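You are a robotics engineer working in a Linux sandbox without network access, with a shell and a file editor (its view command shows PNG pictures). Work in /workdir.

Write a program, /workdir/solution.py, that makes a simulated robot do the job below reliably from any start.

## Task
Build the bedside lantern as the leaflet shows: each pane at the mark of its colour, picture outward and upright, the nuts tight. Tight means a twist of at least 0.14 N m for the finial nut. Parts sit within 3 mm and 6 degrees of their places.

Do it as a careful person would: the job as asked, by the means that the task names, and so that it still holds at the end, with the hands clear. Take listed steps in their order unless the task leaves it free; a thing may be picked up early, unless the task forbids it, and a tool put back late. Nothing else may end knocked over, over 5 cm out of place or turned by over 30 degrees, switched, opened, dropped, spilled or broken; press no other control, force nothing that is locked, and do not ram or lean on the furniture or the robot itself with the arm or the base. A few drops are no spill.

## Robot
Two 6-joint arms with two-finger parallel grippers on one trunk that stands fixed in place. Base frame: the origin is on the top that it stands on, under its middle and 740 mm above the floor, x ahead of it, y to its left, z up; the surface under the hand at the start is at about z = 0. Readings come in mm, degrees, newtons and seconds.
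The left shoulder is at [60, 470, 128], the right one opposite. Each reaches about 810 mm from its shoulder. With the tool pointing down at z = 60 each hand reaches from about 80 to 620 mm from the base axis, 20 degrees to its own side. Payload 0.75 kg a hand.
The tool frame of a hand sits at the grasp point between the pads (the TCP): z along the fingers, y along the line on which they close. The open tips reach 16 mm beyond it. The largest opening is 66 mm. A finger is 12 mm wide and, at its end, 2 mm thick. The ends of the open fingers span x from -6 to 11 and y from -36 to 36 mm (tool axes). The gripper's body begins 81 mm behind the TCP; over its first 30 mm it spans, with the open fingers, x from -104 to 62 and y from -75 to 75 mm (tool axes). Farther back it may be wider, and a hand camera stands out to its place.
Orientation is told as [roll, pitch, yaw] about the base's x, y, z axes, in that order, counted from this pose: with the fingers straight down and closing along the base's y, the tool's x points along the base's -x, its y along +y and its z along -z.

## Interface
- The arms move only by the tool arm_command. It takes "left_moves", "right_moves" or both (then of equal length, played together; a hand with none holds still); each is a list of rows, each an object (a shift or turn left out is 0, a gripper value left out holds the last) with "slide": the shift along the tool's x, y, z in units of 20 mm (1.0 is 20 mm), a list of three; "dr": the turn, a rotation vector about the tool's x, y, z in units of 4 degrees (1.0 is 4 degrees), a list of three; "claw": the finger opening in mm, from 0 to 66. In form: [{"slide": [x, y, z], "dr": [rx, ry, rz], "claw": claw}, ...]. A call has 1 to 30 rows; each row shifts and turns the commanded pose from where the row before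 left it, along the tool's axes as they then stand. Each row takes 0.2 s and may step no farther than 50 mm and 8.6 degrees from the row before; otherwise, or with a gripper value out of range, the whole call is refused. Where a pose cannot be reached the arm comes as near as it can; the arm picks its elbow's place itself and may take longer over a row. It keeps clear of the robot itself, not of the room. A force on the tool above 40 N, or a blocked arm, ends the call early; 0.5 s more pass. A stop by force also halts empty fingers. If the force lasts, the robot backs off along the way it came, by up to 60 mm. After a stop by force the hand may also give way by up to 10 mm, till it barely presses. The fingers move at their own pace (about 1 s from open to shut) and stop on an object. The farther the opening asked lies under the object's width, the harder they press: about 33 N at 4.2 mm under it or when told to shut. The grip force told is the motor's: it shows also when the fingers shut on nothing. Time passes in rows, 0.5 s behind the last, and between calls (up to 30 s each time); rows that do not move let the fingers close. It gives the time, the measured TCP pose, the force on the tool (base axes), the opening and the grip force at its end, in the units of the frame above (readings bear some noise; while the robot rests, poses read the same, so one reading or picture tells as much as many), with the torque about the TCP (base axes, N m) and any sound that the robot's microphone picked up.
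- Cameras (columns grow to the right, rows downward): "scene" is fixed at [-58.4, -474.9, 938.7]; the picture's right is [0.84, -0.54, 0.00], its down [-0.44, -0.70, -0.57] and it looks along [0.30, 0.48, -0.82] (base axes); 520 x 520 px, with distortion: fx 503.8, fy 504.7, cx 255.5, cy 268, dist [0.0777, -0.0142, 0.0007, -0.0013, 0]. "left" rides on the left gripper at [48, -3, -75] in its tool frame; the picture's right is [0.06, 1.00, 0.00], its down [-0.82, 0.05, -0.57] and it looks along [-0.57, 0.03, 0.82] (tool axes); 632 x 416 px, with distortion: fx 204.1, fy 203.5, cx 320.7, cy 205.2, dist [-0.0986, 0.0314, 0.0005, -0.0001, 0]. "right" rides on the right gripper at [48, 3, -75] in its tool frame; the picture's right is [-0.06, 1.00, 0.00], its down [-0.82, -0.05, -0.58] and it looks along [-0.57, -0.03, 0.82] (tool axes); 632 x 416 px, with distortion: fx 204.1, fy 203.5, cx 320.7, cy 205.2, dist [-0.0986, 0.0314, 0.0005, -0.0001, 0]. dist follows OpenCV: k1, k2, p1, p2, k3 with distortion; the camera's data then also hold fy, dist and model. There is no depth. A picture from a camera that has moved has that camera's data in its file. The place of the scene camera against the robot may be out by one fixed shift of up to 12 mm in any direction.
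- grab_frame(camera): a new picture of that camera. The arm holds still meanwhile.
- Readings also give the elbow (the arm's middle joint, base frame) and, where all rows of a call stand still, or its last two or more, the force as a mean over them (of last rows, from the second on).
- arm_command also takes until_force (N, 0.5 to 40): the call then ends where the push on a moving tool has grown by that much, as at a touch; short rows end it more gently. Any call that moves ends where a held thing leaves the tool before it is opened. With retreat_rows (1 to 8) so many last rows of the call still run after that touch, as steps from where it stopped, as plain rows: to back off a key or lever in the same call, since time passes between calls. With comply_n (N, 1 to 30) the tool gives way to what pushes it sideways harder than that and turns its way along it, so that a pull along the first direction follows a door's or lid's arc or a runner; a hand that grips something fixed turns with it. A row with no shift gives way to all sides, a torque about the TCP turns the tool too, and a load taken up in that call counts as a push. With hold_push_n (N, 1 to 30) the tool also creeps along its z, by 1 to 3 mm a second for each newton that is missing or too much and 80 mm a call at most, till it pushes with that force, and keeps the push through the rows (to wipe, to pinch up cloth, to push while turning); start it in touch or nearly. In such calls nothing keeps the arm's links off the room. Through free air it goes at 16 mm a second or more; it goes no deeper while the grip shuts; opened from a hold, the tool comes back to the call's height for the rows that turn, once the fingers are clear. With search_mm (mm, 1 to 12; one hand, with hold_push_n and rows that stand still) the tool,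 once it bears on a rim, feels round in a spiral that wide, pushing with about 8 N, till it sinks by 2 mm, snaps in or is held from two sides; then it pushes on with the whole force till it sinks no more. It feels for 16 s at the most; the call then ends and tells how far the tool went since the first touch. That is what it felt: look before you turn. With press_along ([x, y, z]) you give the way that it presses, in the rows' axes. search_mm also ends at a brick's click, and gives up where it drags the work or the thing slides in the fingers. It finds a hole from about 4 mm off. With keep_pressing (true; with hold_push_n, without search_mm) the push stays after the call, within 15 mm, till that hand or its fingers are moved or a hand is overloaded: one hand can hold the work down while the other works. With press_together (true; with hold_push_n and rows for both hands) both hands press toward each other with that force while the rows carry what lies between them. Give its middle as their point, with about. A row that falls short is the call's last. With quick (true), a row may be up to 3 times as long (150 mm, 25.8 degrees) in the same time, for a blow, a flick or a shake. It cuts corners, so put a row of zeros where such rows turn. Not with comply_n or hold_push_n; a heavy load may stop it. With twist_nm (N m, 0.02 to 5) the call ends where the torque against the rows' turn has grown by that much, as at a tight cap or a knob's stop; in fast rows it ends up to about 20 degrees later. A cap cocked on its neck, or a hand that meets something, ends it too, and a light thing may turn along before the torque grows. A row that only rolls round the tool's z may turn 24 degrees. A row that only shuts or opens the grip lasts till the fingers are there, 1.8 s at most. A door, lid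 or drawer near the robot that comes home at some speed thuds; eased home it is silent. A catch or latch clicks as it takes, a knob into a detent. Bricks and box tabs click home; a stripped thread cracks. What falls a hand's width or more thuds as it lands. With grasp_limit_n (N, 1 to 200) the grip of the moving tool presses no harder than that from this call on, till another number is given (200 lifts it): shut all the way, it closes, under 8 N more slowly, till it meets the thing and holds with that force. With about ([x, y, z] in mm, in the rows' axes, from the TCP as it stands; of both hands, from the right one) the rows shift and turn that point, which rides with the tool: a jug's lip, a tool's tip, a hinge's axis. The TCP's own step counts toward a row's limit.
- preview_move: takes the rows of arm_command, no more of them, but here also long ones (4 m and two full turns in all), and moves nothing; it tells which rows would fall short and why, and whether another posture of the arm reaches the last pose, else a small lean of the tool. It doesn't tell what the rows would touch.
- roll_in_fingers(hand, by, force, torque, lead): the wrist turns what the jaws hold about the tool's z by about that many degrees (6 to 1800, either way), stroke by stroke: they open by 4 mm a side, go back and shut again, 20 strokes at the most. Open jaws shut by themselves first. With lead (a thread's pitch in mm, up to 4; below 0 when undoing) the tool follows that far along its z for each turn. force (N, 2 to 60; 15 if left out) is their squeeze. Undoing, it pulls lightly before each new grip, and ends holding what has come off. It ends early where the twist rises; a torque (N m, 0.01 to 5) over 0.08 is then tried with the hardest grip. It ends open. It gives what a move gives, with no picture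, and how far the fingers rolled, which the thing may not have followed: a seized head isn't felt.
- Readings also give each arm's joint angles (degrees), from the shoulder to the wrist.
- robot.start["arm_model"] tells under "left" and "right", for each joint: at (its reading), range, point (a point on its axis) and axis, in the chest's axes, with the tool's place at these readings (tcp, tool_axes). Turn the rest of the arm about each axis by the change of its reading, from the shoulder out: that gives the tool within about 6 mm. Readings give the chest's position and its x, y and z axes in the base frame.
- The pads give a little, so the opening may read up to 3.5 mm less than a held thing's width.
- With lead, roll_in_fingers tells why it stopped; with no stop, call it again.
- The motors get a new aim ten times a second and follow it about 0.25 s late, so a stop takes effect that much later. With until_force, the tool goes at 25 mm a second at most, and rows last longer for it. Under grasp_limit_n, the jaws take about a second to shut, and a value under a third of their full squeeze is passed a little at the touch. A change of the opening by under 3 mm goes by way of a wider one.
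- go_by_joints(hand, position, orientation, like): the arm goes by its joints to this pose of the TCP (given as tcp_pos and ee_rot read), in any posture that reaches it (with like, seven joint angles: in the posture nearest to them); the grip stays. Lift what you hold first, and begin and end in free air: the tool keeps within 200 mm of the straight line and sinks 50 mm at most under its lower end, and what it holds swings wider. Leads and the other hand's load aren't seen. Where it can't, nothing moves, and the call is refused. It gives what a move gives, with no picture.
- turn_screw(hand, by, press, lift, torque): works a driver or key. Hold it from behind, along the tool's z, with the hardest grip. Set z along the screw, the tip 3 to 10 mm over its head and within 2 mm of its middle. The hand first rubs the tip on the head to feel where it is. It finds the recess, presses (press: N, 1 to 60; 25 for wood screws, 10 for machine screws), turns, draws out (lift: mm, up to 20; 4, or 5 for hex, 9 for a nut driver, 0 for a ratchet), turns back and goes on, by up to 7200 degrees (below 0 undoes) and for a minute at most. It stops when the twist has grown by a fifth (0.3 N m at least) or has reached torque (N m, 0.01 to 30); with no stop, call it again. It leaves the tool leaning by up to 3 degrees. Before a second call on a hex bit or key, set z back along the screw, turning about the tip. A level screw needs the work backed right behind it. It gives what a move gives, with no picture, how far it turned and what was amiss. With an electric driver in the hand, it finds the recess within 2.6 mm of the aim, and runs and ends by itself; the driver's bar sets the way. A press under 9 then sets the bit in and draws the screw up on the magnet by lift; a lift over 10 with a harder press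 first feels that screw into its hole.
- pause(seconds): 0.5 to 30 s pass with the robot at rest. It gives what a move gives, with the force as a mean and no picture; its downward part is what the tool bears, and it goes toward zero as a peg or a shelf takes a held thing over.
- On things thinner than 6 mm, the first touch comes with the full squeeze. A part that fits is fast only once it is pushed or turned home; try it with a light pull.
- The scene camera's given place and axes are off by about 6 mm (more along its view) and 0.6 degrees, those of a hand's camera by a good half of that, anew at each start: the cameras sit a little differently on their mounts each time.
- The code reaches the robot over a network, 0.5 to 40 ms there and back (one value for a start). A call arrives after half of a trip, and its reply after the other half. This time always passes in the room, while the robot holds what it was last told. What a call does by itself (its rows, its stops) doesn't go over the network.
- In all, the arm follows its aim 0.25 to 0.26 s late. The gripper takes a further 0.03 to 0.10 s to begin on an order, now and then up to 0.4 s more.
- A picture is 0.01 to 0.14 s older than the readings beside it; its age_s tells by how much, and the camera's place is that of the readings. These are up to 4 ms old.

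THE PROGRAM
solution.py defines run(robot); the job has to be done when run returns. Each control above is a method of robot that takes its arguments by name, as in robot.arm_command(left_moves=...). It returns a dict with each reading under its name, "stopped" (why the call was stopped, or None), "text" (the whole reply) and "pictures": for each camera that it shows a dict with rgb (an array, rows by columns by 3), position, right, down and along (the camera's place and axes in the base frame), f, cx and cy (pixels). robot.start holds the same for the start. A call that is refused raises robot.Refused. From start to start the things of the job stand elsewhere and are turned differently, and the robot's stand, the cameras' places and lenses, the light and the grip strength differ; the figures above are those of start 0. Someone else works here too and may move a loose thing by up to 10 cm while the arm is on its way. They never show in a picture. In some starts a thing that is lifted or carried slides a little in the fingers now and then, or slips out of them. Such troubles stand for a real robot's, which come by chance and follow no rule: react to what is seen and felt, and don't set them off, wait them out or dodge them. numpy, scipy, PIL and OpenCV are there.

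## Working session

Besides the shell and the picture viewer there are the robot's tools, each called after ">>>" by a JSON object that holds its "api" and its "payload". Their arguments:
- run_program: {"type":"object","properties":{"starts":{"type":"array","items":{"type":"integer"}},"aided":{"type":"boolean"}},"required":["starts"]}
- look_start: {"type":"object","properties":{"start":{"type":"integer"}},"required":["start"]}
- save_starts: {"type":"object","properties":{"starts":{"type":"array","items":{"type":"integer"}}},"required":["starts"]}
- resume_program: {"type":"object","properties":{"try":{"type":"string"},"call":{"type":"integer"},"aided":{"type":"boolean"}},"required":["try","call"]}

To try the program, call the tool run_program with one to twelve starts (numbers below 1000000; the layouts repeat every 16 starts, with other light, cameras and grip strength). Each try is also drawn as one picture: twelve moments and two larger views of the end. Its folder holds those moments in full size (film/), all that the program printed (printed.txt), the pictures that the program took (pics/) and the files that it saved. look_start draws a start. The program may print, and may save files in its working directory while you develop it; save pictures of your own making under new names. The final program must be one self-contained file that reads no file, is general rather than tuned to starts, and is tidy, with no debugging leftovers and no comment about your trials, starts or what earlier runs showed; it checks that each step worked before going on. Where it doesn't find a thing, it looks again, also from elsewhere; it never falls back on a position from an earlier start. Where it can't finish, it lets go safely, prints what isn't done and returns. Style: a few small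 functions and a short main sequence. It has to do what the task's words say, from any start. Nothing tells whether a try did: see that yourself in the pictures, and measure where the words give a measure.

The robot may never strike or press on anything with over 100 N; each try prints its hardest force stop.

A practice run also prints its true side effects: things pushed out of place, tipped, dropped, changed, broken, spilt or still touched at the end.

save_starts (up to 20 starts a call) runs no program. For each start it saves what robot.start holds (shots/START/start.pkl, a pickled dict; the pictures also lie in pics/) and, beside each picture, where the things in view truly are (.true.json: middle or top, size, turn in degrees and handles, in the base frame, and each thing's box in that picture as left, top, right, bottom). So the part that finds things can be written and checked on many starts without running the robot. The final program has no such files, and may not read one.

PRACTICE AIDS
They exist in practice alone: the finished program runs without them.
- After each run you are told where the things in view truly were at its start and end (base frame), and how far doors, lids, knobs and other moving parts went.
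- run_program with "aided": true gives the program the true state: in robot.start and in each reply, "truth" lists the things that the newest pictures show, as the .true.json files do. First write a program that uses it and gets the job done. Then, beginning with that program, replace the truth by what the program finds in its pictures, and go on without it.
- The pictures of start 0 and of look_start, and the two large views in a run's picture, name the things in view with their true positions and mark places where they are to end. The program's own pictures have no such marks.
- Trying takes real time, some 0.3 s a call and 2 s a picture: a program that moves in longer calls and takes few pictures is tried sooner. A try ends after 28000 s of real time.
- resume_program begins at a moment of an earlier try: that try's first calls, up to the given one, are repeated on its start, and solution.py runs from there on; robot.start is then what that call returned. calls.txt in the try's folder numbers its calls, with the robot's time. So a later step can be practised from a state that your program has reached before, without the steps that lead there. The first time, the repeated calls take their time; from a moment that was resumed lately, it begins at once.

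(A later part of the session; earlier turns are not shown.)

```bash
cd /workdir && cat src/c_vision.py src/d_arm.py
```

```text
# ---------------------------------------------------------------- pictures

def camera_pose(picture):
    result = pose(picture["position"])
    result[:3, :3] = Rotation.from_matrix(np.c_[picture["right"], picture["down"], picture["along"]]).as_matrix()
    return result


class Photo:
    """A picture from a hand's camera, with the arm's reading and the part that its own fingers leave free."""

    def __init__(self, picture, arm):
        self.arm, self.reading, self.gap, self.rgb = arm, arm.reading, arm.gap, picture["rgb"]
        self.angles, self.other_arm = arm.joints.angles, arm.other.body(arm.other.joints.angles, arm.other.gap)
        self.focal = np.array([picture["f"], picture["fy"]])
        self.centre = np.array([picture["cx"], picture["cy"]])
        self.dist = np.array(picture["dist"], float)

    def free(self):
        height, width = self.rgb.shape[:2]
        free = np.pad(np.ones((height - 64, width - 8), np.uint8), ((4, 60), (4, 4)))
        for finger, border in zip(fingers(self.gap), (width, 0)):
            a, b, c, d = self.pixels(moved(inv(self.arm.camera.local), finger))
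            outline = np.int32([[b, a, c, c - (0, 14), (border, c[1] - 22), (border, height), (d[0], height), d]])
            cv2.polylines(cv2.fillPoly(free, outline, 0), outline, True, 0, 7)
        return free

    @functools.lru_cache(4)
    def smoothed(self):
        return cv2.GaussianBlur(np.sqrt(self.rgb.astype(np.float32) + 8) / 5, (0, 0), 0.6)

    @property
    def eye(self):
        return self.arm.tool_at(self.angles) @ self.arm.camera.local

    @contextlib.contextmanager
    def recalled(self):
        """For the while, sets the arm's estimate to where this photo was taken."""
        present = self.arm.reading
        self.arm.follow(self.reading)
        yield
        self.arm.follow(present)

    def pixels(self, points):
        """Where points, given in the camera's axes, lie in the picture."""
        x, y = np.moveaxis(np.clip(points[..., :2] / np.maximum(points[..., 2:], 1e-3), -3, 3), -1, 0)
        k1, k2, p1, p2 = self.dist[:4]
        square = x * x + y * y
        gain = 1 + k1 * square + k2 * square ** 2 + 2 * (p1 * y + p2 * x)
        return np.stack([x * gain + p2 * square, y * gain + p1 * square], -1) * self.focal + self.centre

    def shows(self, points):
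        column, row = np.moveaxis(self.pixels(points).round().astype(int), -1, 0)
        height, width = self.free.shape
        return (self.free[row.clip(0, height - 1), column.clip(0, width - 1)] > 0) & (points[..., 2] > 20)

    def project(self, frame, edges):
        """Pixels and normals of edge samples, their lengths in pixels, and how a step of the frame moves them."""
        points = moved(frame, edges[:, 0])
        pixels = self.pixels(points)
        slope = (self.pixels(points[:, None] + 0.01 * frame[:3, :3].T) - pixels[:, None]) * 100
        along = np.einsum("nk,nkj->nj", edges[:, 1], slope)
        normals = unit(along)[:, ::-1] * (-1, 1)
        across = np.einsum("nkj,nj->nk", slope, normals)
        return pixels, normals, norm(along, axis=1), np.c_[across, np.cross(edges[:, 0], across) * RAD]

    def contrast(self, pixels, normals, reach):
        """Edge strength across each sample, in steps of half a pixel from -reach to reach."""
        offsets = np.arange(-reach - 0.5, reach + 0.6, 0.5)[:, None]
        values = 0
        for side in (-1.2, 0, 1.2):
            where = np.float32((pixels + side * normals[:, ::-1] * (1, -1))[:, None] + offsets * normals[:, None])
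            values += cv2.remap(self.smoothed(), where, None, cv2.INTER_CUBIC, borderMode=cv2.BORDER_REPLICATE) / 3
        return norm(values[:, 2:] - values[:, :-2], axis=-1)


def nearest_edges(strength, reach):
    """Offset in pixels and trust of the best edge in each contrast profile."""
    inner, offsets = strength[:, 1:-1], np.arange(-reach + 0.5, reach, 0.5)
    peaks = (inner >= strength[:, :-2]) & (inner > strength[:, 2:])
    best = (peaks * np.sqrt(inner) * np.exp(-(offsets / reach) ** 2)).argmax(1)
    rows = np.arange(len(best))
    a, b, c = (strength[rows, best + k] for k in range(3))
    trust = peaks[rows, best] * np.clip(b / 0.09 - 0.3, 0, 1)
    return offsets[best] + np.clip(0.25 * (a - c) / np.minimum(a - 2 * b + c, -1e-6), -0.5, 0.5), trust


def coarse_step(views, cov):
    """Random search, within the uncertainty, for the step that lays the edges best on those in the photos."""
    projected = [photo.project(frame, edges[::1 + len(edges) * len(views) // 250]) for photo, frame, edges in views]
    _, _, lengths, slopes = map(np.concatenate, zip(*projected))
    slopes = slopes @ np.linalg.cholesky(cov)
    spread = np.percentile(norm(slopes, axis=1), 70)
    if spread < 0.7:
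        return np.zeros(6)
    reach = int(min(4 * spread + 3, 60))
    strength = np.vstack([view[0].contrast(pixels, normals, reach) for view, (pixels, normals, _, _) in zip(views, projected)])
    strength = strength / (strength + 0.12)
    strength = (strength - cv2.blur(strength, (25, 1))) * np.float32(lengths.clip(0, 3) / lengths.clip(0, 3).sum())[:, None]
    random, best, size = np.random.default_rng(0), np.zeros((1, 6)), 1.2
    while size * spread > 0.25:
        steps = np.vstack([best, best[random.integers(len(best), size=1200)] + size * random.normal(size=(1200, 6))])
        smooth = cv2.GaussianBlur(strength, (25, 1), min(4, 0.5 * size * spread))
        columns = (2 * (steps @ slopes.T + reach) + 0.5).astype(int).clip(0, 4 * reach)
        score = smooth[np.arange(len(slopes)), columns].sum(1) - 0.002 * (steps ** 2).sum(1)
        best, size = steps[np.argsort(-score)[:20]], size * 0.5
    return np.linalg.cholesky(cov) @ best[0]


def fit_edges(photo, frame, edges, cov):
    """The step of the frame that fits the picture, its covariance, and the share of edges that are found."""
    step = coarse_step([(photo, frame, edges)], cov)
    for reach in (3, 2, 2):
        pixels, normals, lengths, slopes = photo.project(nudged(frame, step), edges)
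        offsets, trust = nearest_edges(photo.contrast(pixels, normals, reach), reach)
        wanted, lengths = offsets + slopes @ step, lengths.clip(0, 4) / 4
        for scale in (reach / 2, 0.7, 0.5):
            weights = trust * lengths / (1 + ((slopes @ step - wanted) / scale) ** 2) ** 2 / 0.5 ** 2
            left = inv(inv(cov) + slopes.T @ (slopes * weights[:, None]))
            step = left @ slopes.T @ (weights * wanted)
    return step, left, (trust * lengths)[abs(slopes @ step - wanted) < 0.8].sum() / lengths.sum()


# ---------------------------------------------------------------- the estimate

class Node:
    """A frame that rides on a parent; its small error is six numbers of the filter's state."""

    def __init__(self, scene, parent=None, local=np.eye(4), slack=np.zeros(6), shape=None, name=""):
        self.scene, self.shape, self.name, self.grasp = scene, shape, name, None
        self.columns = slice(len(scene.cov), len(scene.cov) + 6)
        scene.cov = np.pad(scene.cov, (0, 6))
        scene.nodes.append(self)
        self.put(parent, local, slack)

    def put(self, parent, local, slack, depth=0):
        """Moves the frame to a new parent, on which it is guided for `depth` upward."""
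        self.parent, self.local, self.depth = parent, local, depth
        self.scene.cov[self.columns] = self.scene.cov[:, self.columns] = 0
        self.loosen(slack)

    def loosen(self, slack):
        self.scene.cov[self.columns, self.columns] += spread(slack)

    def correct(self, step):
        self.local = nudged(self.local, step)

    @property
    def world(self):
        return self.local if self.parent is None else self.parent.world @ self.local

    def own_twists(self):
        return adjoint(self.world)

    def twists(self):
        """How each number of the state moves this frame."""
        twists = np.zeros((6, len(self.scene.cov))) if self.parent is None else self.parent.twists()
        twists[:, self.columns] = self.own_twists()
        return twists


class Joints(Node):
    """The joints of an arm, whose true angles lie off the readings by constant amounts."""
    angles = offsets = np.zeros(6)

    def correct(self, step):
        self.offsets = self.offsets + step

    @property
    def world(self):
        return joint_frames(self.parent.world, self.angles + self.offsets)[-1]

    def own_twists(self):
        frames = joint_frames(self.parent.world, self.angles + self.offsets)
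        return np.array([adjoint(frame)[:, 3:] @ axis for frame, (_, axis) in zip(frames, LINKS)]).T


class Scene:
    """All frames, and the covariance of their errors."""

    def __init__(self):
        self.cov, self.nodes = np.zeros((0, 0)), []
        self.fixtures = [(TABLE, pose()), (MAST, pose())]
        self.table, self.board = Node(self), pose()

    def floor(self, point, margin=0):
        """The height of the board or the table under a point."""
        return BOARD_TOP * bool(np.all(abs(moved(inv(self.board), point)[:2]) < BOARD_SIZE / 2 + margin))

    @property
    def things(self):
        return [node for node in self.nodes if node.shape is not None]

    def clearance(self, body, ignored=()):
        """The distance between some placed shapes and all else but the arms."""
        return gap_among(body, [(thing.shape, thing.world) for thing in self.things if thing not in ignored] + self.fixtures)

    def visible_edges(self, photo, thing, frame):
        """The edges that the photo would show of a thing at this pose, with those of all parts mounted on it."""
        eye, seen = photo.eye, []
        parts = [part for part in self.things if thing in (part, part.parent)]
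        placed = [(part.shape, frame @ inv(thing.world) @ part.world) for part in parts]
        for shape, place in placed:
            edges = shape.edges(moved(inv(place), eye[:3, 3]))
            seen.append(np.stack([moved(place, edges[:, 0]), edges[:, 1] @ place[:3, :3].T], 1))
        edges = np.vstack(seen)
        edges = edges[photo.shows(moved(inv(eye), edges[:, 0]))]
        placed += [(other.shape, other.world) for other in self.things if other not in parts]
        for shape, place in placed + photo.other_arm:
            edges = edges[~shape.hides(moved(inv(place), edges[:, 0]), moved(inv(place), eye[:3, 3]))]
        return np.stack([moved(inv(frame), edges[:, 0]), edges[:, 1] @ frame[:3, :3]], 1)

    def relation(self, camera, thing):
        """How the state moves a thing against a camera, and the covariance of that."""
        effect = inv(adjoint(thing.world)) @ (thing.twists() - camera.twists())
        return effect, effect @ self.cov @ effect.T + spread([0.12, 0.12, 0.12, 0.06, 0.06, 0.06])

    def update(self, camera, thing, step, left):
        """Takes in that the thing, seen from the camera, lies this step away, with this covariance left."""
        effect, cov = self.relation(camera, thing)
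        gain = self.cov @ effect.T @ inv(cov)
        self.cov = self.cov - gain @ (cov - left) @ gain.T
        self.cov = (self.cov + self.cov.T) / 2
        for node in self.nodes:
            node.correct(gain[node.columns] @ step)

    def hint(self, photo, thing, frame, slack):
        """Takes in a rough sighting of the thing."""
        camera, weights = photo.arm.camera, 1 / np.square(slack)
        with photo.recalled():
            left = inv(inv(self.relation(camera, thing)[1]) + np.diag(weights))
            self.update(camera, thing, left @ (weights * unpose(inv(thing.world) @ frame)), left)

    def measure(self, photo, thing, edges=None, needed=0.4):
        """Fits a thing to a photo and, if enough of its edges are found, updates all. None if it is not in view."""
        camera = photo.arm.camera
        edges = self.visible_edges(photo, thing, thing.world) if edges is None else edges
        if len(edges) < 12:
            return None
        step, left, found = fit_edges(photo, inv(camera.world) @ thing.world, edges, self.relation(camera, thing)[1])
        if found >= needed:
            self.update(camera, thing, step, left)
        return found


# ---------------------------------------------------------------- the arms

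REACH_OF_JOINTS = np.array([9, 9, 7, 4, 4, 2])


class Arm:
    """One arm: its calibrated tool and camera, and its motion."""

    def __init__(self, robot, scene, name):
        self.robot, self.scene, self.name = robot, scene, name
        self.side = 1 if name == "left" else -1
        self.root = pose((60, 470 * self.side, 128))
        self.other, self.mount, self.tension = None, None, np.zeros(6)
        scene.fixtures.append((ARM_FOOT, self.root))
        self.stand = Node(scene, None, self.root, (4, 2, 1.5, 0.25, 0.25, 0.25))
        self.joints = Joints(scene, self.stand, slack=(0.8, 0.5, 0.5, 2.5, 1.5, 2.5))
        self.tool = Node(scene, self.joints, slack=(0.5, 0.5, 0.7, 0.15, 0.15, 0.15))
        picture = robot.start["pictures"][name]
        self.note(robot.start)
        self.command, self.claw, self.in_step = self.reading, 66, False
        self.camera = Node(scene, self.tool, inv(self.reading) @ camera_pose(picture), (2.5, 2.5, 5, 0.3, 0.3, 0.3))

    def note(self, reply):
        self.reply = reply
        turn = Rotation.from_euler("xyz", reply[self.name + "_ee_rot"], degrees=True).as_rotvec(degrees=True)
        self.follow(pose(reply[self.name + "_tcp_pos"], turn) @ pose(turn=180 * Y))
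        self.gap = reply[self.name + "_finger_gap"]
        self.force, self.twist = np.array(reply[self.name + "_contact_force"]), reply[self.name + "_moment"][2]

    def follow(self, reading):
        angles = joint_angles(self.root, reading)
        if self.joints.angles.any():
            travel = min(norm((angles - self.joints.angles) * (2, 2, 2, 1, 1, 1)) / 150, 1)
            self.tool.loosen(np.array([0.25, 0.25, 0.25, 0.06, 0.06, 0.06]) * math.sqrt(travel))
        self.reading, self.joints.angles = reading, angles

    def solve(self, tool):
        """The joint readings at which the tool truly has this pose."""
        return joint_angles(self.stand.local, tool @ inv(self.tool.local)) - self.joints.offsets

    def tool_at(self, angles):
        return joint_frames(self.stand.local, angles + self.joints.offsets)[-1] @ self.tool.local

    def reaches(self, tool):
        angles = self.solve(tool)
        return bool(np.all((LOWEST <= angles) & (angles <= HIGHEST)))

    def play(self, path, claw=None):
        """Commands a list of joint angles, one for each row."""
        self.claw = self.claw if claw is None else claw
        for batch in itertools.batched(path, 30):
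            rows = []
            for angles in batch:
                goal = joint_frames(self.root, angles)[-1]
                step, self.command = unpose(inv(self.command) @ goal), goal
                rows.append({"slide": list(step[:3] / 20), "dr": list(step[3:] / 4), "claw": self.claw})
            self.note(self.robot.arm_command(**{self.name + "_moves": rows}))
            if self.reply["stopped"]:
                self.command, self.in_step = self.reading, False
                return False
        return True

    def get_in_step(self):
        """After a stop the robot's own aim is known only roughly; an absolute move sets it anew."""
        turn = Rotation.from_matrix((self.command @ pose(turn=180 * Y))[:3, :3]).as_euler("xyz", degrees=True)
        with contextlib.suppress(self.robot.Refused):
            self.note(self.robot.go_by_joints(hand=self.name, position=list(self.command[:3, 3]), orientation=list(turn),
                                              like=self.reply[self.name + "_joint angles"]))
            self.in_step = True

    @property
    def held(self):
        return [thing for thing in self.scene.things if thing.parent is self.tool]

    @property
    def aim(self):
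        return joint_angles(self.root, self.command)

    def allowance(self, angles):
        """How far the command has to lie ahead of the joints, against their friction and the arm's weight."""
        upper, fore = np.sin(np.cumsum(angles[1:3]) * RAD)
        load = upper + 0.75 * fore
        return self.tension * (0.1, 0.05 + 0.5 * abs(load), 0.48, 0.1, 0.15, 0.08) - (0, 0.95 * load, 0.5 * fore, 0, 0, 0)

    def rows(self, waypoints, pace, lead=0):
        """Commands, row by row, for a way through the waypoints at about this many mm a row, with a soft start and stop."""
        fine = [self.aim]
        for start, goal in itertools.pairwise([self.joints.angles, *waypoints]):
            count = 1 + int(abs(goal - start).max() / 2)
            for angles in np.linspace(start, goal, count + 1)[1:]:
                self.tension = np.clip(self.tension + (goal - start) / count / 0.12, -1, 1)
                fine.append(angles + self.allowance(angles) + lead)
        frames = [joint_frames(self.root, angles)[-1] for angles in fine]
        steps = np.array([unpose(inv(a) @ b) for a, b in zip(frames, frames[1:])])
        cost = np.r_[0, np.cumsum(np.maximum(norm(steps[:, :3], axis=1) / pace, norm(steps[:, 3:], axis=1) / 8) + 1e-6)]
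        speed = np.ones(1) if cost[-1] <= 0.5 else np.r_[0.5, np.ones(max(math.ceil(cost[-1] - 1), 0)), 0.5]
        marks = np.cumsum(speed) / speed.sum() * cost[-1]
        return list(np.array([np.interp(marks, cost, column) for column in np.array(fine).T]).T)

    def body(self, angles, claw):
        frames = joint_frames(self.stand.local, angles + self.joints.offsets)
        tool = frames[-1] @ self.tool.local
        return [(jaws(round(claw)), tool), (HOUSING, tool), (ARM_TUBE, frames[3])]

    def clearance(self, angles, claw, alone=False):
        """The distance between the arm, with what it holds, and all else."""
        body = self.body(angles, claw) + [(thing.shape, self.tool_at(angles) @ thing.local) for thing in self.held]
        other = [] if alone else self.other.body(self.other.joints.angles, self.other.gap)
        return min(self.scene.clearance(body, self.held), gap_among(body, other) - 25)

    def raised(self, tool, height):
        """This pose higher up, drawn in toward the shoulder as far as the reach demands."""
        inward = unit((self.root[:3, 3] - tool[:3, 3]) * (1, 1, 0))
        poses = (shifted(tool, height * Z + step * inward) for step in range(0, 200, 10))
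        return next(filter(self.reaches, poses), tool)

    def route(self, tool, claw):
        """Joint waypoints of a clear way to this pose, or None."""
        start, goal = self.joints.angles, self.solve(tool)
        if self.clearance(goal, claw) < 3:
            return None
        at_ends = min(self.clearance(start, claw), self.clearance(goal, claw)) - 1.5

        @functools.cache
        def clear(a, b, needed):
            steps = list(np.linspace(a, b, 2 + int(norm(np.subtract(b, a) * REACH_OF_JOINTS) / 20)))
            return all(self.clearance(angles, claw) > needed for angles in steps[3::4] + steps)

        lifts = sorted(itertools.product((0, 40, 90, 160, 240), repeat=2), key=sum)
        detours = [[], [self.home], *([pointing((x, y * self.side, 300), -60 * self.side, 30)] for x in (280, 400) for y in (150, 0))]
        for margin, detour, (up, down) in itertools.product((14, 6), detours, lifts):
            way = [start, *map(self.solve, (self.raised(self.tool.world, up), *detour, self.raised(tool, down))), goal]
            if all(clear(tuple(a), tuple(b), min(margin, at_ends)) for a, b in itertools.pairwise(way)):
                return way[1:]
        return None

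    def try_travel(self, tool, claw=None):
        """By a clear way to a true tool pose. Tells if there was a way."""
        if not self.in_step:
            self.get_in_step()
        way = self.route(tool, max(self.gap, claw or 0))
        if way is None:
            return False
        path = self.rows(way, 35)
        if not self.play(path + path[-1:], claw):
            raise Mishap(f"the {self.name} arm was stopped on its way")
        return True

    def travel(self, tool, claw=None):
        """Goes to a pose, and to that end sends the arms home if they are in each other's way."""
        for mover in (self.other, self, self.other, self):
            if self.try_travel(tool, claw):
                return
            if mover.away:
                mover.try_travel(mover.home)
        raise Mishap(f"the {self.name} arm finds no clear way")

    @property
    def home(self):
        return pointing((135, 345 * self.side, 280), -60 * self.side)

    @property
    def away(self):
        return norm(self.tool.world - self.home) > 40

    def park(self):
        if self.away:
            self.travel(self.home)

    def slide(self, tool):
        """On a straight line to a true tool pose, keeping up whatever lead the command has over the joints."""
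        lead, start = self.aim - self.joints.angles - self.allowance(self.joints.angles), self.tool.world
        count = 1 + int(norm(tool[:3, 3] - start[:3, 3]) / 10)
        return self.play(self.rows([self.solve(between(start, tool, (k + 1) / count)) for k in range(count)], 12, lead))

    def relax(self):
        """Takes the command back to the joints, so that the hand presses on nothing."""
        self.tension = np.zeros(6)
        self.play(self.rows([self.joints.angles], 12))

    def shift(self, way):
        return self.slide(shifted(self.tool.world, way))

    def steer(self, local, target, tolerance=0.5):
        """Swings a frame that rides on the tool over a target from the wrist alone, whose light joints stick the least."""
        for _ in range(5):
            tool = self.tool.world
            frame, wrist = tool @ local, moved(tool, -HAND * Z)
            error = np.r_[(target - frame)[:2, 3], 0, 0.8 * unpose(target @ inv(frame))[5]]
            effect = np.c_[np.cross(np.eye(3), frame[:3, 3] - wrist) * RAD * (1, 1, 0.3), 0.8 * Z].T
            turn = np.linalg.lstsq(effect, error)[0]
            if norm(effect @ turn) < tolerance:
                return
            self.slide(pose(wrist, turn) @ pose(-wrist) @ tool)

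    def wiggle(self):
        """Small circles of the wrist, which free a part that has caught in its guides."""
        angles = np.arange(12) * math.pi / 3
        self.play([*self.aim + np.c_[np.zeros((12, 3)), np.sin(angles), np.cos(angles), 1.5 * np.sin(angles / 2)], self.aim])

    def roll(self, angle):
        """Turns the last joint alone."""
        start = self.aim
        return self.play(np.linspace(start, np.r_[start[:5], angle], 2 + int(abs(angle - start[5]) / 22.5))[1:])

    def grip(self, claw):
        self.play([self.aim] * 3, claw)

    def photo(self):
        picture = self.robot.grab_frame(camera=self.name)["pictures"][self.name]
        if self.mount is None:
            self.mount = inv(self.reading) @ camera_pose(picture)
        self.follow(camera_pose(picture) @ inv(self.mount))
        return Photo(picture, self)
```

```bash
cd /workdir && cat src/e_look.py src/f_plan.py
```

```text
# ---------------------------------------------------------------- looking

def look(photo, things=None):
    """Updates the estimate from a photo. Gives the share of edges found for each thing in view."""
    eye, scene = photo.eye[:3, 3], photo.arm.scene
    things = things or [thing for thing in scene.things if thing.parent not in scene.things and thing.shape.radius > 50]
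    ranges = {thing: norm(thing.world[:3, 3] - eye) / thing.shape.radius for thing in things}
    with photo.recalled():
        found = {thing: scene.measure(photo, thing) for thing in sorted(things, key=ranges.get) if ranges[thing] < 28}
    return {thing: share for thing, share in found.items() if share is not None}


def measure_mount(photo):
    """Finds the camera's place on the gripper from the outline of the open fingers."""
    shares = np.linspace(0.05, 0.95, 12)[:, None]
    edges = np.vstack([np.stack([finger[a] + shares * (finger[b] - finger[a]), 0 * shares + (finger[b] - finger[a]) / 12], 1)
                       for finger in fingers(photo.gap) for a, b in ((0, 2), (1, 3), (0, 1))])
    return photo.arm.scene.measure(photo, photo.arm.tool, edges, 0.6)


def gaze(arm, target, azimuth, dip, distance, roll=0):
    """The tool pose at which the camera sees the target in the free part of its picture."""
    turn = pointing((0, 0, 0), azimuth, 90 - dip)
    eye = target - distance * turn[:3, 2]
    turn = turn @ pose(turn=roll * Z) @ pose(turn=10 * Y)
    return shifted(turn, eye - turn[:3, :3] @ arm.camera.local[:3, 3])


def best_fit(photo, thing, guesses, slack):
    """Fits the thing from each of several poses. Gives the largest share of edges found, and that fit's pose."""
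    eye, fits = photo.eye, [(0, guesses[0])]
    for guess in guesses:
        edges = thing.scene.visible_edges(photo, thing, guess)
        if len(edges) >= 12:
            step, _, found = fit_edges(photo, inv(eye) @ guess, edges, spread(slack))
            fits.append((found, nudged(guess, step)))
    return max(fits, key=first)


# ---------------------------------------------------------------- finding things by their colours

CELL = 3
GRID = np.stack(np.meshgrid(np.arange(-60, 680, CELL), np.arange(-560, 640, CELL), 0, indexing="ij"), -1)[:, :, 0]
MARKS = ("green", "blue", "red", "yellow")
COLOURS = {  # hue, its tolerance, least saturation, least and greatest brightness against the surroundings
    "green": (112, 30, 0.25, 0.25, 9), "blue": (218, 25, 0.2, 0.25, 9), "red": (5, 12, 0.5, 0.6, 9),
    "yellow": (44, 10, 0.55, 0.7, 9), "wood": (16, 16, 0.22, 0.08, 0.85), "brass": (41, 9, 0.55, 0.15, 9)}

POSTS_IN_JIG = [pose((-120, 140 + 66 * k, BOARD_TOP)) for k in range(4)]
PANES_IN_JIG = [pose((x, y, BOARD_TOP), -1.5 * Y) @ pose(turn=180 * Z) for x in (-20, 100) for y in (170, 305)]
FRAME_IN_JIG = pose((65, -205, 21))
RACKS = Shape([moved(place, box((-8, -45, 0), (8, 45, 16))) for place in PANES_IN_JIG]
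              + [moved(FRAME_IN_JIG, box((-75, -75, -12), (75, 75, -6)))], spacing=20)
POST_PLACES = np.array([place[:3, 3] for place in POSTS_IN_JIG])

PATTERNS = {  # colour, height, weight, and the points where to look for it
    BASE: [(colour, BOARD_TOP + BASE_TOP, weight, moved(pose(turn=90 * k * Z), points)) for k, colour in enumerate(MARKS)
           for weight, points in ((0.25, box((68, -15, 0), (72, 15, 0))[::2]), (-0.25, [(45, 0, 0), (95, 0, 0)]))],
    BOARD: [("wood", 29, 0.5, circle(57, 0, 8, FRAME_IN_JIG[:2, 3])), ("wood", 29, -0.25, circle(12, 0, 4, FRAME_IN_JIG[:2, 3])),
            ("wood", 29, -0.25, circle(105, 0, 8, FRAME_IN_JIG[:2, 3])),
            ("wood", 110, 0.5, POST_PLACES), ("wood", 110, -0.5, POST_PLACES + 33 * Y)],
    ROOF: [("wood", 16, 0.6, circle(42, 0, 4)), ("wood", 16, -0.6, circle(62, 0, 8)), ("brass", 40, 0.5, circle(3, 0, 4))],
    CANDLE: [("white", 38, 2, circle(11, 0, 8)), ("white", 38, -2, circle(34, 0, 12))],
    FRAME: [("wood", 20, 1, circle(57, 0, 8)), ("wood", 20, -0.5, circle(12, 0, 4)), ("wood", 20, -0.5, circle(105, 0, 8))],
    POST: [("wood", height, weight, circle(radius, 0, 4)) for height in (60, 110) for weight, radius in ((0.5, 4), (-0.5, 30))],
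    NUT: [("brass", 15, 1, circle(4, 0, 4)), ("brass", 15, -1, circle(24, 0, 8))],
}
PATTERN_YAWS = {BASE: range(0, 360, 6), BOARD: range(-10, 11, 2), ROOF: range(0, 90, 10), FRAME: range(0, 90, 6)}


def coloured(photo, colour):
    """How much each pixel has of this colour."""
    hue, saturation, value = cv2.split(cv2.cvtColor(photo.rgb.astype(np.float32), cv2.COLOR_RGB2HSV))
    value = value / np.percentile(value[photo.free > 0], 80)
    if colour == "white":
        return np.float32(value * (1 - saturation)).clip(0.5)
    middle, tolerance, least, darkest, brightest = COLOURS[colour]
    return np.float32((abs((hue - middle + 180) % 360 - 180) < tolerance) & (saturation > least)
                      & (darkest < value) & (value < brightest))


def plan_view(photos, colour, height):
    """For each cell of the grid, how much of this colour the photos show at this height over it."""
    total, views = 0.03 * (colour == "white"), 0.05
    for photo in photos:
        points = moved(inv(photo.eye), GRID + height * Z)
        weight = photo.shows(points) * np.minimum(1, (380 / norm(points, axis=-1)) ** 3)
        total += weight * cv2.remap(coloured(photo, colour), np.float32(photo.pixels(points)), None, cv2.INTER_LINEAR)
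        views += weight
    view = np.float32(total / views)
    return cv2.GaussianBlur(cv2.dilate(view, np.ones((3, 3))) if colour in MARKS else view, (0, 0), 0.8)


def spot(photos, shape, penalty=0):
    """The score and the pose on the table at which a shape's pattern of colours fits the photos best."""
    views = {(colour, height): None for colour, height, _, _ in PATTERNS[shape]}
    views = {key: plan_view(photos, *key) for key in views}
    options = []
    for yaw in PATTERN_YAWS.get(shape, [0]):
        score = sum(weight / len(points) * np.roll(views[colour, height], -cells, (0, 1))
                    for colour, height, weight, points in PATTERNS[shape]
                    for cells in (moved(pose(turn=yaw * Z), points)[:, :2] / CELL).round().astype(int)) - penalty
        cell = np.unravel_index(score.argmax(), score.shape)
        options.append((score[cell], pose(GRID[cell], yaw * Z)))
    return max(options, key=first)


def taken(scene, sought=None):
    """The cells of the grid on which other things stand."""
    placed = [(thing.shape, thing.world) for thing in scene.things if sought not in (thing, thing.parent)] + scene.fixtures
    return sum(shape.distances(moved(inv(place), GRID + 20 * Z)) < (14 if shape is NUT else 10) for shape, place in placed) > 0


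def on_floor(scene, place):
    return shifted(place, scene.floor(place[:3, 3]) * Z)


# ---------------------------------------------------------------- taking stock

SURVEY = (  # for the right arm: the point looked at, azimuth, dip, distance and roll
    (280, 20, 65, 50, 380, 0), (280, 20, 90, 45, 380, 60), (280, 20, 45, 48, 380, 80), (280, 10, 42, 55, 380, 0),
    (280, 20, 65, 42, 400, -70), (280, 20, 95, 50, 380, -50), (280, -40, 65, 65, 330, 0), (140, -60, 100, 65, 340, 0),
    (420, -230, 30, 65, 330, 0), (430, -400, 5, 65, 330, 0), (250, -330, 40, 85, 320, 0))
PANE_HUES = {"green": 90, "blue": 200, "red": 22, "yellow": 47}


def survey(arms):
    """Photos of the whole table from both hands."""
    photos = []
    for arm in arms:
        arm.other.park()
        for x, y, azimuth, dip, distance, roll in SURVEY:
            with contextlib.suppress(Mishap):
                arm.travel(gaze(arm, (x, -arm.side * y, 20), -arm.side * azimuth, dip, distance, -arm.side * roll), 66)
                photos.append(arm.photo())
                measure_mount(photos[-1])
    return photos


def find_base(photos, base):
    """Finds the base by its four marks, and ties each photo that shows it well to it."""
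    sightings = sorted(((*spot([photo], BASE), photo) for photo in photos), key=first, reverse=True)
    base.put(base.scene.table, shifted(sightings[0][1], BOARD_TOP * Z), (40, 40, 3, 2, 2, 10))
    tied = 0
    for _, rough, photo in sightings[:16]:
        found, frame = best_fit(photo, base, [shifted(rough, BOARD_TOP * Z)], (6, 6, 12, 3, 3, 3))
        if found > 0.65:
            base.scene.hint(photo, base, frame, (2, 2, 3, 1, 1, 1))
            look(photo)
            tied += 1
    return tied >= 2


def pane_hue(photos, pane):
    """The usual hue along the border of a pane's face."""
    face = np.array([(0, y, z) for y in (-38, 38) for z in range(35, 110, 10)] + [(0, y, 105) for y in range(-30, 31, 10)])
    pixels = []
    for photo in photos:
        points, eye = moved(pane.world, face), photo.eye
        for other in pane.scene.things:
            if other is not pane:
                points = points[~other.shape.hides(moved(inv(other.world), points), moved(inv(other.world), eye[:3, 3]))]
        points = moved(inv(eye), points)
        columns, rows = photo.pixels(points[photo.shows(points)]).round().astype(int).T
        pixels += list(photo.rgb[rows, columns])
    return np.median((cv2.cvtColor(np.float32([pixels]), cv2.COLOR_RGB2HSV)[0, :, 0] + 40) % 360) - 40


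def find_jig(photos, scene):
    """Finds the board on which the posts, the panes and the top frame stand ready, and tells the panes apart."""
    score, board = spot(photos, BOARD)
    if score < 0.4:
        raise Failure("the posts and the top frame are not to be seen")
    jig = Node(scene, scene.table, board, (4, 4, 0.3, 0.05, 0.05, 1))
    posts = [Node(scene, jig, place, (1, 1, 0.3, 0.3, 0.3, 1), POST, "post") for place in POSTS_IN_JIG]
    panes = [Node(scene, jig, place, (1, 1, 0.3, 0.3, 1, 1), PANE, "pane") for place in PANES_IN_JIG]
    frame = Node(scene, jig, FRAME_IN_JIG, (1, 1, 0.3, 0.3, 0.3, 1), FRAME, "top frame")
    for part in posts + panes:
        part.depth = 16
    for photo in photos:
        look(photo)
    scene.board = jig.world
    scene.fixtures += [(shape, jig.world) for shape in (BOARD, RACKS, LEAFLET)]
    hues = {pane: pane_hue(photos, pane) for pane in panes}
    panes = min(itertools.permutations(panes),
                key=lambda order: sum((hues[pane] - PANE_HUES[colour]) ** 2 for pane, colour in zip(order, MARKS)))
    for pane, colour in zip(panes, MARKS):
        pane.name = colour + " pane"
    return posts, panes, frame


def find_loose(photos, scene, shape, name):
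    return Node(scene, scene.table, on_floor(scene, spot(photos, shape, taken(scene))[1]), ASKEW, shape, name)


def photos_of(arm, target, distance):
    """Photos of a point from up to three sides."""
    outward, photos = heading(target - arm.root[:3, 3]), []
    for turn in (-50, 50, 0):
        for share, back, dip in itertools.product((1, 0.5), (0, 50, 120), (50, 65, 35, 80) if turn else (70, 55, 40, 85)):
            view = gaze(arm, target, outward + turn * share, dip, distance + back)
            if arm.reaches(view) and arm.clearance(arm.solve(view), 66, alone=True) > 20:
                arm.travel(view, 66)
                photos.append(arm.photo())
                break
    return photos


def joint_fit(photos, thing, frame, cov):
    """Fits the thing to several photos at once. Gives the share of edges found in each that shows it, and the pose."""
    for scale in (1, 0.6, 0.3):
        views = [(photo, inv(photo.eye) @ frame, thing.scene.visible_edges(photo, thing, frame)) for photo in photos]
        views = [view for view in views if len(view[2]) >= 12]
        if views:
            frame = nudged(frame, coarse_step(views, cov * scale ** 2))
    return [best_fit(view[0], thing, [frame], (0.6, 0.6, 0.6, 0.3, 0.3, 0.3))[0] for view in views], frame


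def lying(height, lean, middle):
    return [pose(height * Z, yaw * Z) @ pose(turn=lean * Y) @ pose(-middle * Z) for yaw in range(0, 360, 20)]


SNUG, LEVEL, ASKEW = (0.6, 0.6, 0.6, 0.5, 0.5, 0.5), (3, 3, 3, 0.3, 0.3, 6), (5, 5, 5, 7, 7, 6)
TURNED = [pose(turn=yaw * Z) for yaw in range(0, 90, 15)]
STANDING = {CANDLE: [pose()], NUT: [pose()], ROOF: TURNED, FRAME: TURNED, POST: TURNED}
FALLEN = {CANDLE: lying(19, 90, 20), NUT: lying(10, 116, 9)}


def fit_at(photos, thing, guess):
    """Tries the ways in which the thing may stand or lie at this place. Gives the best one's score, pose and slack."""
    shape, fits = thing.shape, []
    ground = pose((*moved(guess, shape.middle)[:2], moved(guess, shape.points)[:, 2].min()))
    standing = [ground @ attitude for attitude in STANDING.get(shape, ())]
    fallen = [ground @ attitude for attitude in FALLEN.get(shape, ())]
    others = [(other.shape, other.world) for other in thing.scene.things if other.shape is shape and other is not thing]
    for frames, slack, bonus in (([guess, *standing, *fallen], ASKEW, 0), (standing, LEVEL, 0.07)):
        for shares, frame in (joint_fit(photos, thing, frame, spread(slack)) for frame in frames):
            possible = len(shares) > 1 and gap_among([(shape, frame)], others) > -3
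            fits.append((np.mean(shares) + bonus if possible else 0, frame, slack))
    return max(fits, key=first)


def inspect(arms, thing):
    """Looks closely at the thing's supposed place and around it, and finds how it stands or lies. Tells if it is there."""
    scene, middle = thing.scene, moved(thing.world, thing.shape.middle)
    arm = min(arms, key=lambda arm: norm(middle - arm.root[:3, 3]))
    photos = photos_of(arm, middle, 150 + thing.shape.radius)
    found, frame, slack = fit_at(photos, thing, thing.world)
    if found < 0.85 and thing.shape in PATTERNS:
        barred = taken(scene, thing) | (norm((GRID - middle)[..., :2], axis=-1) > 130)
        spotted = fit_at(photos, thing, on_floor(scene, spot(photos, thing.shape, barred)[1]))
        if spotted[0] > found + 0.07:
            found, frame, slack = spotted
    if found < 0.52:
        return False
    if norm(frame[:3, 3] - thing.world[:3, 3]) > 7:
        thing.parent, thing.depth = scene.table, 0
    thing.put(thing.parent, inv(thing.parent.world) @ frame, np.divide(slack, 3), thing.depth)
    for photo in photos:
        look(photo, [thing])
    return True


def locate(arms, thing):
    """Finds the thing where it is supposed to be or, failing that, anywhere on the table."""
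    if inspect(arms, thing):
        return
    scene = thing.scene
    photos, barred = survey(arms), taken(scene, thing)
    for _ in range(3 if thing.shape in PATTERNS else 0):
        place = spot(photos, thing.shape, barred)[1]
        thing.put(scene.table, on_floor(scene, place), ASKEW)
        if inspect(arms, thing):
            return
        barred |= norm(GRID - place[:3, 3], axis=-1) < 30
    raise Failure(f"the {thing.name} is not to be found")


# ---------------------------------------------------------------- planning how to carry a part

PAD, HOVER, REGRIP = np.array([3, 0, 11]), 35, 90


class Grasp:
    """A way to hold a part: the tool's pose in the part's frame, and the width between the fingers."""

    def __init__(self, point, yaw, lean, width, cost=0, pad=PAD):
        self.tool = pointing(point, yaw, lean) @ pose(-pad)
        self.width, self.opening, self.cost = width, width + 16, abs(lean) + cost


def leans(*angles):
    return [sign * angle for angle in angles for sign in (1, -1)]


GRASPS = {
    POST: [Grasp((0, 0, 85), 0, lean, 22) for lean in (0, *leans(10, 20, 30, 40), 50)],
    PANE: [Grasp((0, aside, 85), yaw, lean, 3, abs(aside))
           for yaw in (90, 270) for lean in (0, *leans(10, 20, 30, 40)) for aside in (0, 15, -15)],
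    FRAME: [Grasp((54.5, 0, 3), yaw, lean, 41) for yaw in (90, 270) for lean in (0, *leans(10, 20, 30))],
    NUT: [Grasp((0, 0, 9), 0, 0, 19.5, pad=9.5 * Z),
          *(Grasp((0, 0, 8.5), 0, lean, 19.5, pad=PAD + 2 * Z) for lean in leans(20, 40, 70, 90, 116, 140))],
    CANDLE: [Grasp((0, 0, 18), 0, 0, 38), *(Grasp((0, 0, 21), 0, lean, 38) for lean in leans(20, 40, 50, 70, 115)),
             *(Grasp((0, 0, 14), 0, lean, 38) for lean in leans(80, 90))],
    ROOF: [Grasp((0, 0, 35), yaw, lean, 12) for yaw in range(0, 90, 15) for lean in (0, *leans(15, 30))],
}
SYMMETRY = {POST: 4, PANE: 1, FRAME: 4, NUT: 24, CANDLE: 24, ROOF: 4}


class Place:
    """A pose on a parent where a part can rest. For `depth` above it the part is guided."""

    def __init__(self, parent, local, depth=0, plumb=False):
        self.parent, self.local, self.depth, self.plumb = parent, local, depth, plumb

    def above(self, height, aside=0):
        return self.parent.world @ shifted(self.local, height * Z + aside)

    def offset(self, thing):
        return moved(inv(self.parent.world), thing.world[:3, 3]) - self.local[:3, 3]

    def has(self, thing):
        return np.all(abs(self.offset(thing) + 2 * Z) < (3, 3, 4.5)) and tilt(inv(self.above(0)) @ thing.world) < 6

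    def turned(self, angle):
        return Place(self.parent, self.local @ pose(turn=angle * Z), self.depth, self.plumb)


def strain(arm, tool):
    """How awkward a pose is for the arm; infinite if it is out of reach."""
    angles = arm.solve(tool)
    room = np.minimum(angles - LOWEST, HIGHEST - angles)
    return np.inf if room.min() < 0 else np.clip((20, 20, 30, 100, 15, 80) - room, 0, None) @ (1, 1, 1.2, 0.3, 1, 0.2)


def height_over_pads(shape, place, tool):
    return moved(place, shape.points)[:, 2].max() - moved(tool, PAD)[2]


def easiest_hold(thing, arm, grasp, place):
    """The least effort of holding the thing at a place, and the place turned as the part's symmetry allows for that."""
    options, best = [], (np.inf, place)
    for angle in range(0, 360, 360 // SYMMETRY[thing.shape]) if not (place.plumb and grasp.cost) else ():
        turned = place.turned(angle)
        low = turned.above(0) @ grasp.tool
        effort = strain(arm, low)
        if effort < np.inf:
            top = shifted(low, (max(place.depth, height_over_pads(thing.shape, turned.above(0), low)) + HOVER) * Z)
            unwound = 0.6 * (arm.solve(top)[5] - LOWEST[5]) if place.plumb and thing.shape is NUT else 0
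            options.append((effort + strain(arm, top) + unwound, turned, low, top))
    for effort, turned, low, top in sorted(options, key=first):
        if effort >= best[0]:
            break
        tips, *body = arm.body(arm.solve(low), grasp.opening)
        body += arm.body(arm.solve(top), grasp.opening) + arm.body(arm.solve(between(low, top, 0.5)), grasp.opening)[1:]
        if ((leeway := thing.scene.clearance([tips], [thing])) > -3 and (room := thing.scene.clearance(body, [thing])) > 5
                and gap_among(body, arm.other.body(arm.other.solve(arm.other.home), 66)) > 48):
            best = min(best, (effort + 40 * max(1 - leeway, 0) + 6 * max(18 - room, 0), turned), key=first)
    return best


def plan(arms, thing, seats, stops, failed):
    """Arm, grasp, start and end of the first leg of the easiest way to a seat, by way of two stops at most."""
    hold = functools.lru_cache(None)(functools.partial(easiest_hold, thing))
    start, ends = Place(thing.parent, thing.local, thing.depth), [(0, seat) for seat in seats]
    ways = list(itertools.product(arms, GRASPS[thing.shape]))

    def onward(way):
        best = (np.inf, None)
        for rest, end in ends:
            if rest < best[0]:
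                best = min(best, (rest + hold(*way, end)[0], end), key=first)
        return best[0] + way[1].cost + 30 * failed.count(way), best[1]

    legs = [(np.inf,)]
    for stage in range(3):
        for way in ways:
            if hold(*way, start)[0] < np.inf:
                effort, end = onward(way)
                legs.append((effort + hold(*way, start)[0] + REGRIP * stage, way, end))
        if stage == 2 or min(legs, key=first)[0] < REGRIP * (stage + 1.3):
            break
        rests = [(rest, way) for way in ways if (rest := onward(way)[0]) < np.inf]
        ends = sorted(((min(rest + hold(*way, stop)[0] for rest, way in rests), stop) for stop in stops if rests), key=first)
    if min(legs, key=first)[0] == np.inf:
        raise Failure(f"no arm can bring the {thing.name} to its place")
    _, way, end = min(legs, key=first)
    return (*way, hold(*way, start)[1], hold(*way, end)[1], end in seats)


def free_spots(thing):
    """Places on the board and the table where the thing can be set down for a new grip."""
    scene, room, spots = thing.scene, thing.shape.radius + 12, []
    others = [(other.shape, inv(other.world)) for other in scene.things if other is not thing]
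    others += [(shape, inv(place)) for shape, place in scene.fixtures if shape not in (TABLE, BOARD)]
    for column, row in itertools.product(range(3, 12), range(-9, 10)) if thing.shape is not PANE else ():
        point = np.array([40 * column, 40 * row, 25])
        if (scene.floor(point, room) == scene.floor(point, -room)
                and all(shape.distances(moved(frame, point)) > room for shape, frame in others)):
            ground = pose((*point[:2], scene.floor(point) + 1))
            fallen = FALLEN.get(thing.shape, [])[::3] if tilt(thing.world) > 60 and column % 2 and row % 2 else []
            spots += [Place(scene.table, ground @ attitude) for attitude in (pose(), *fallen)]
    return spots
```

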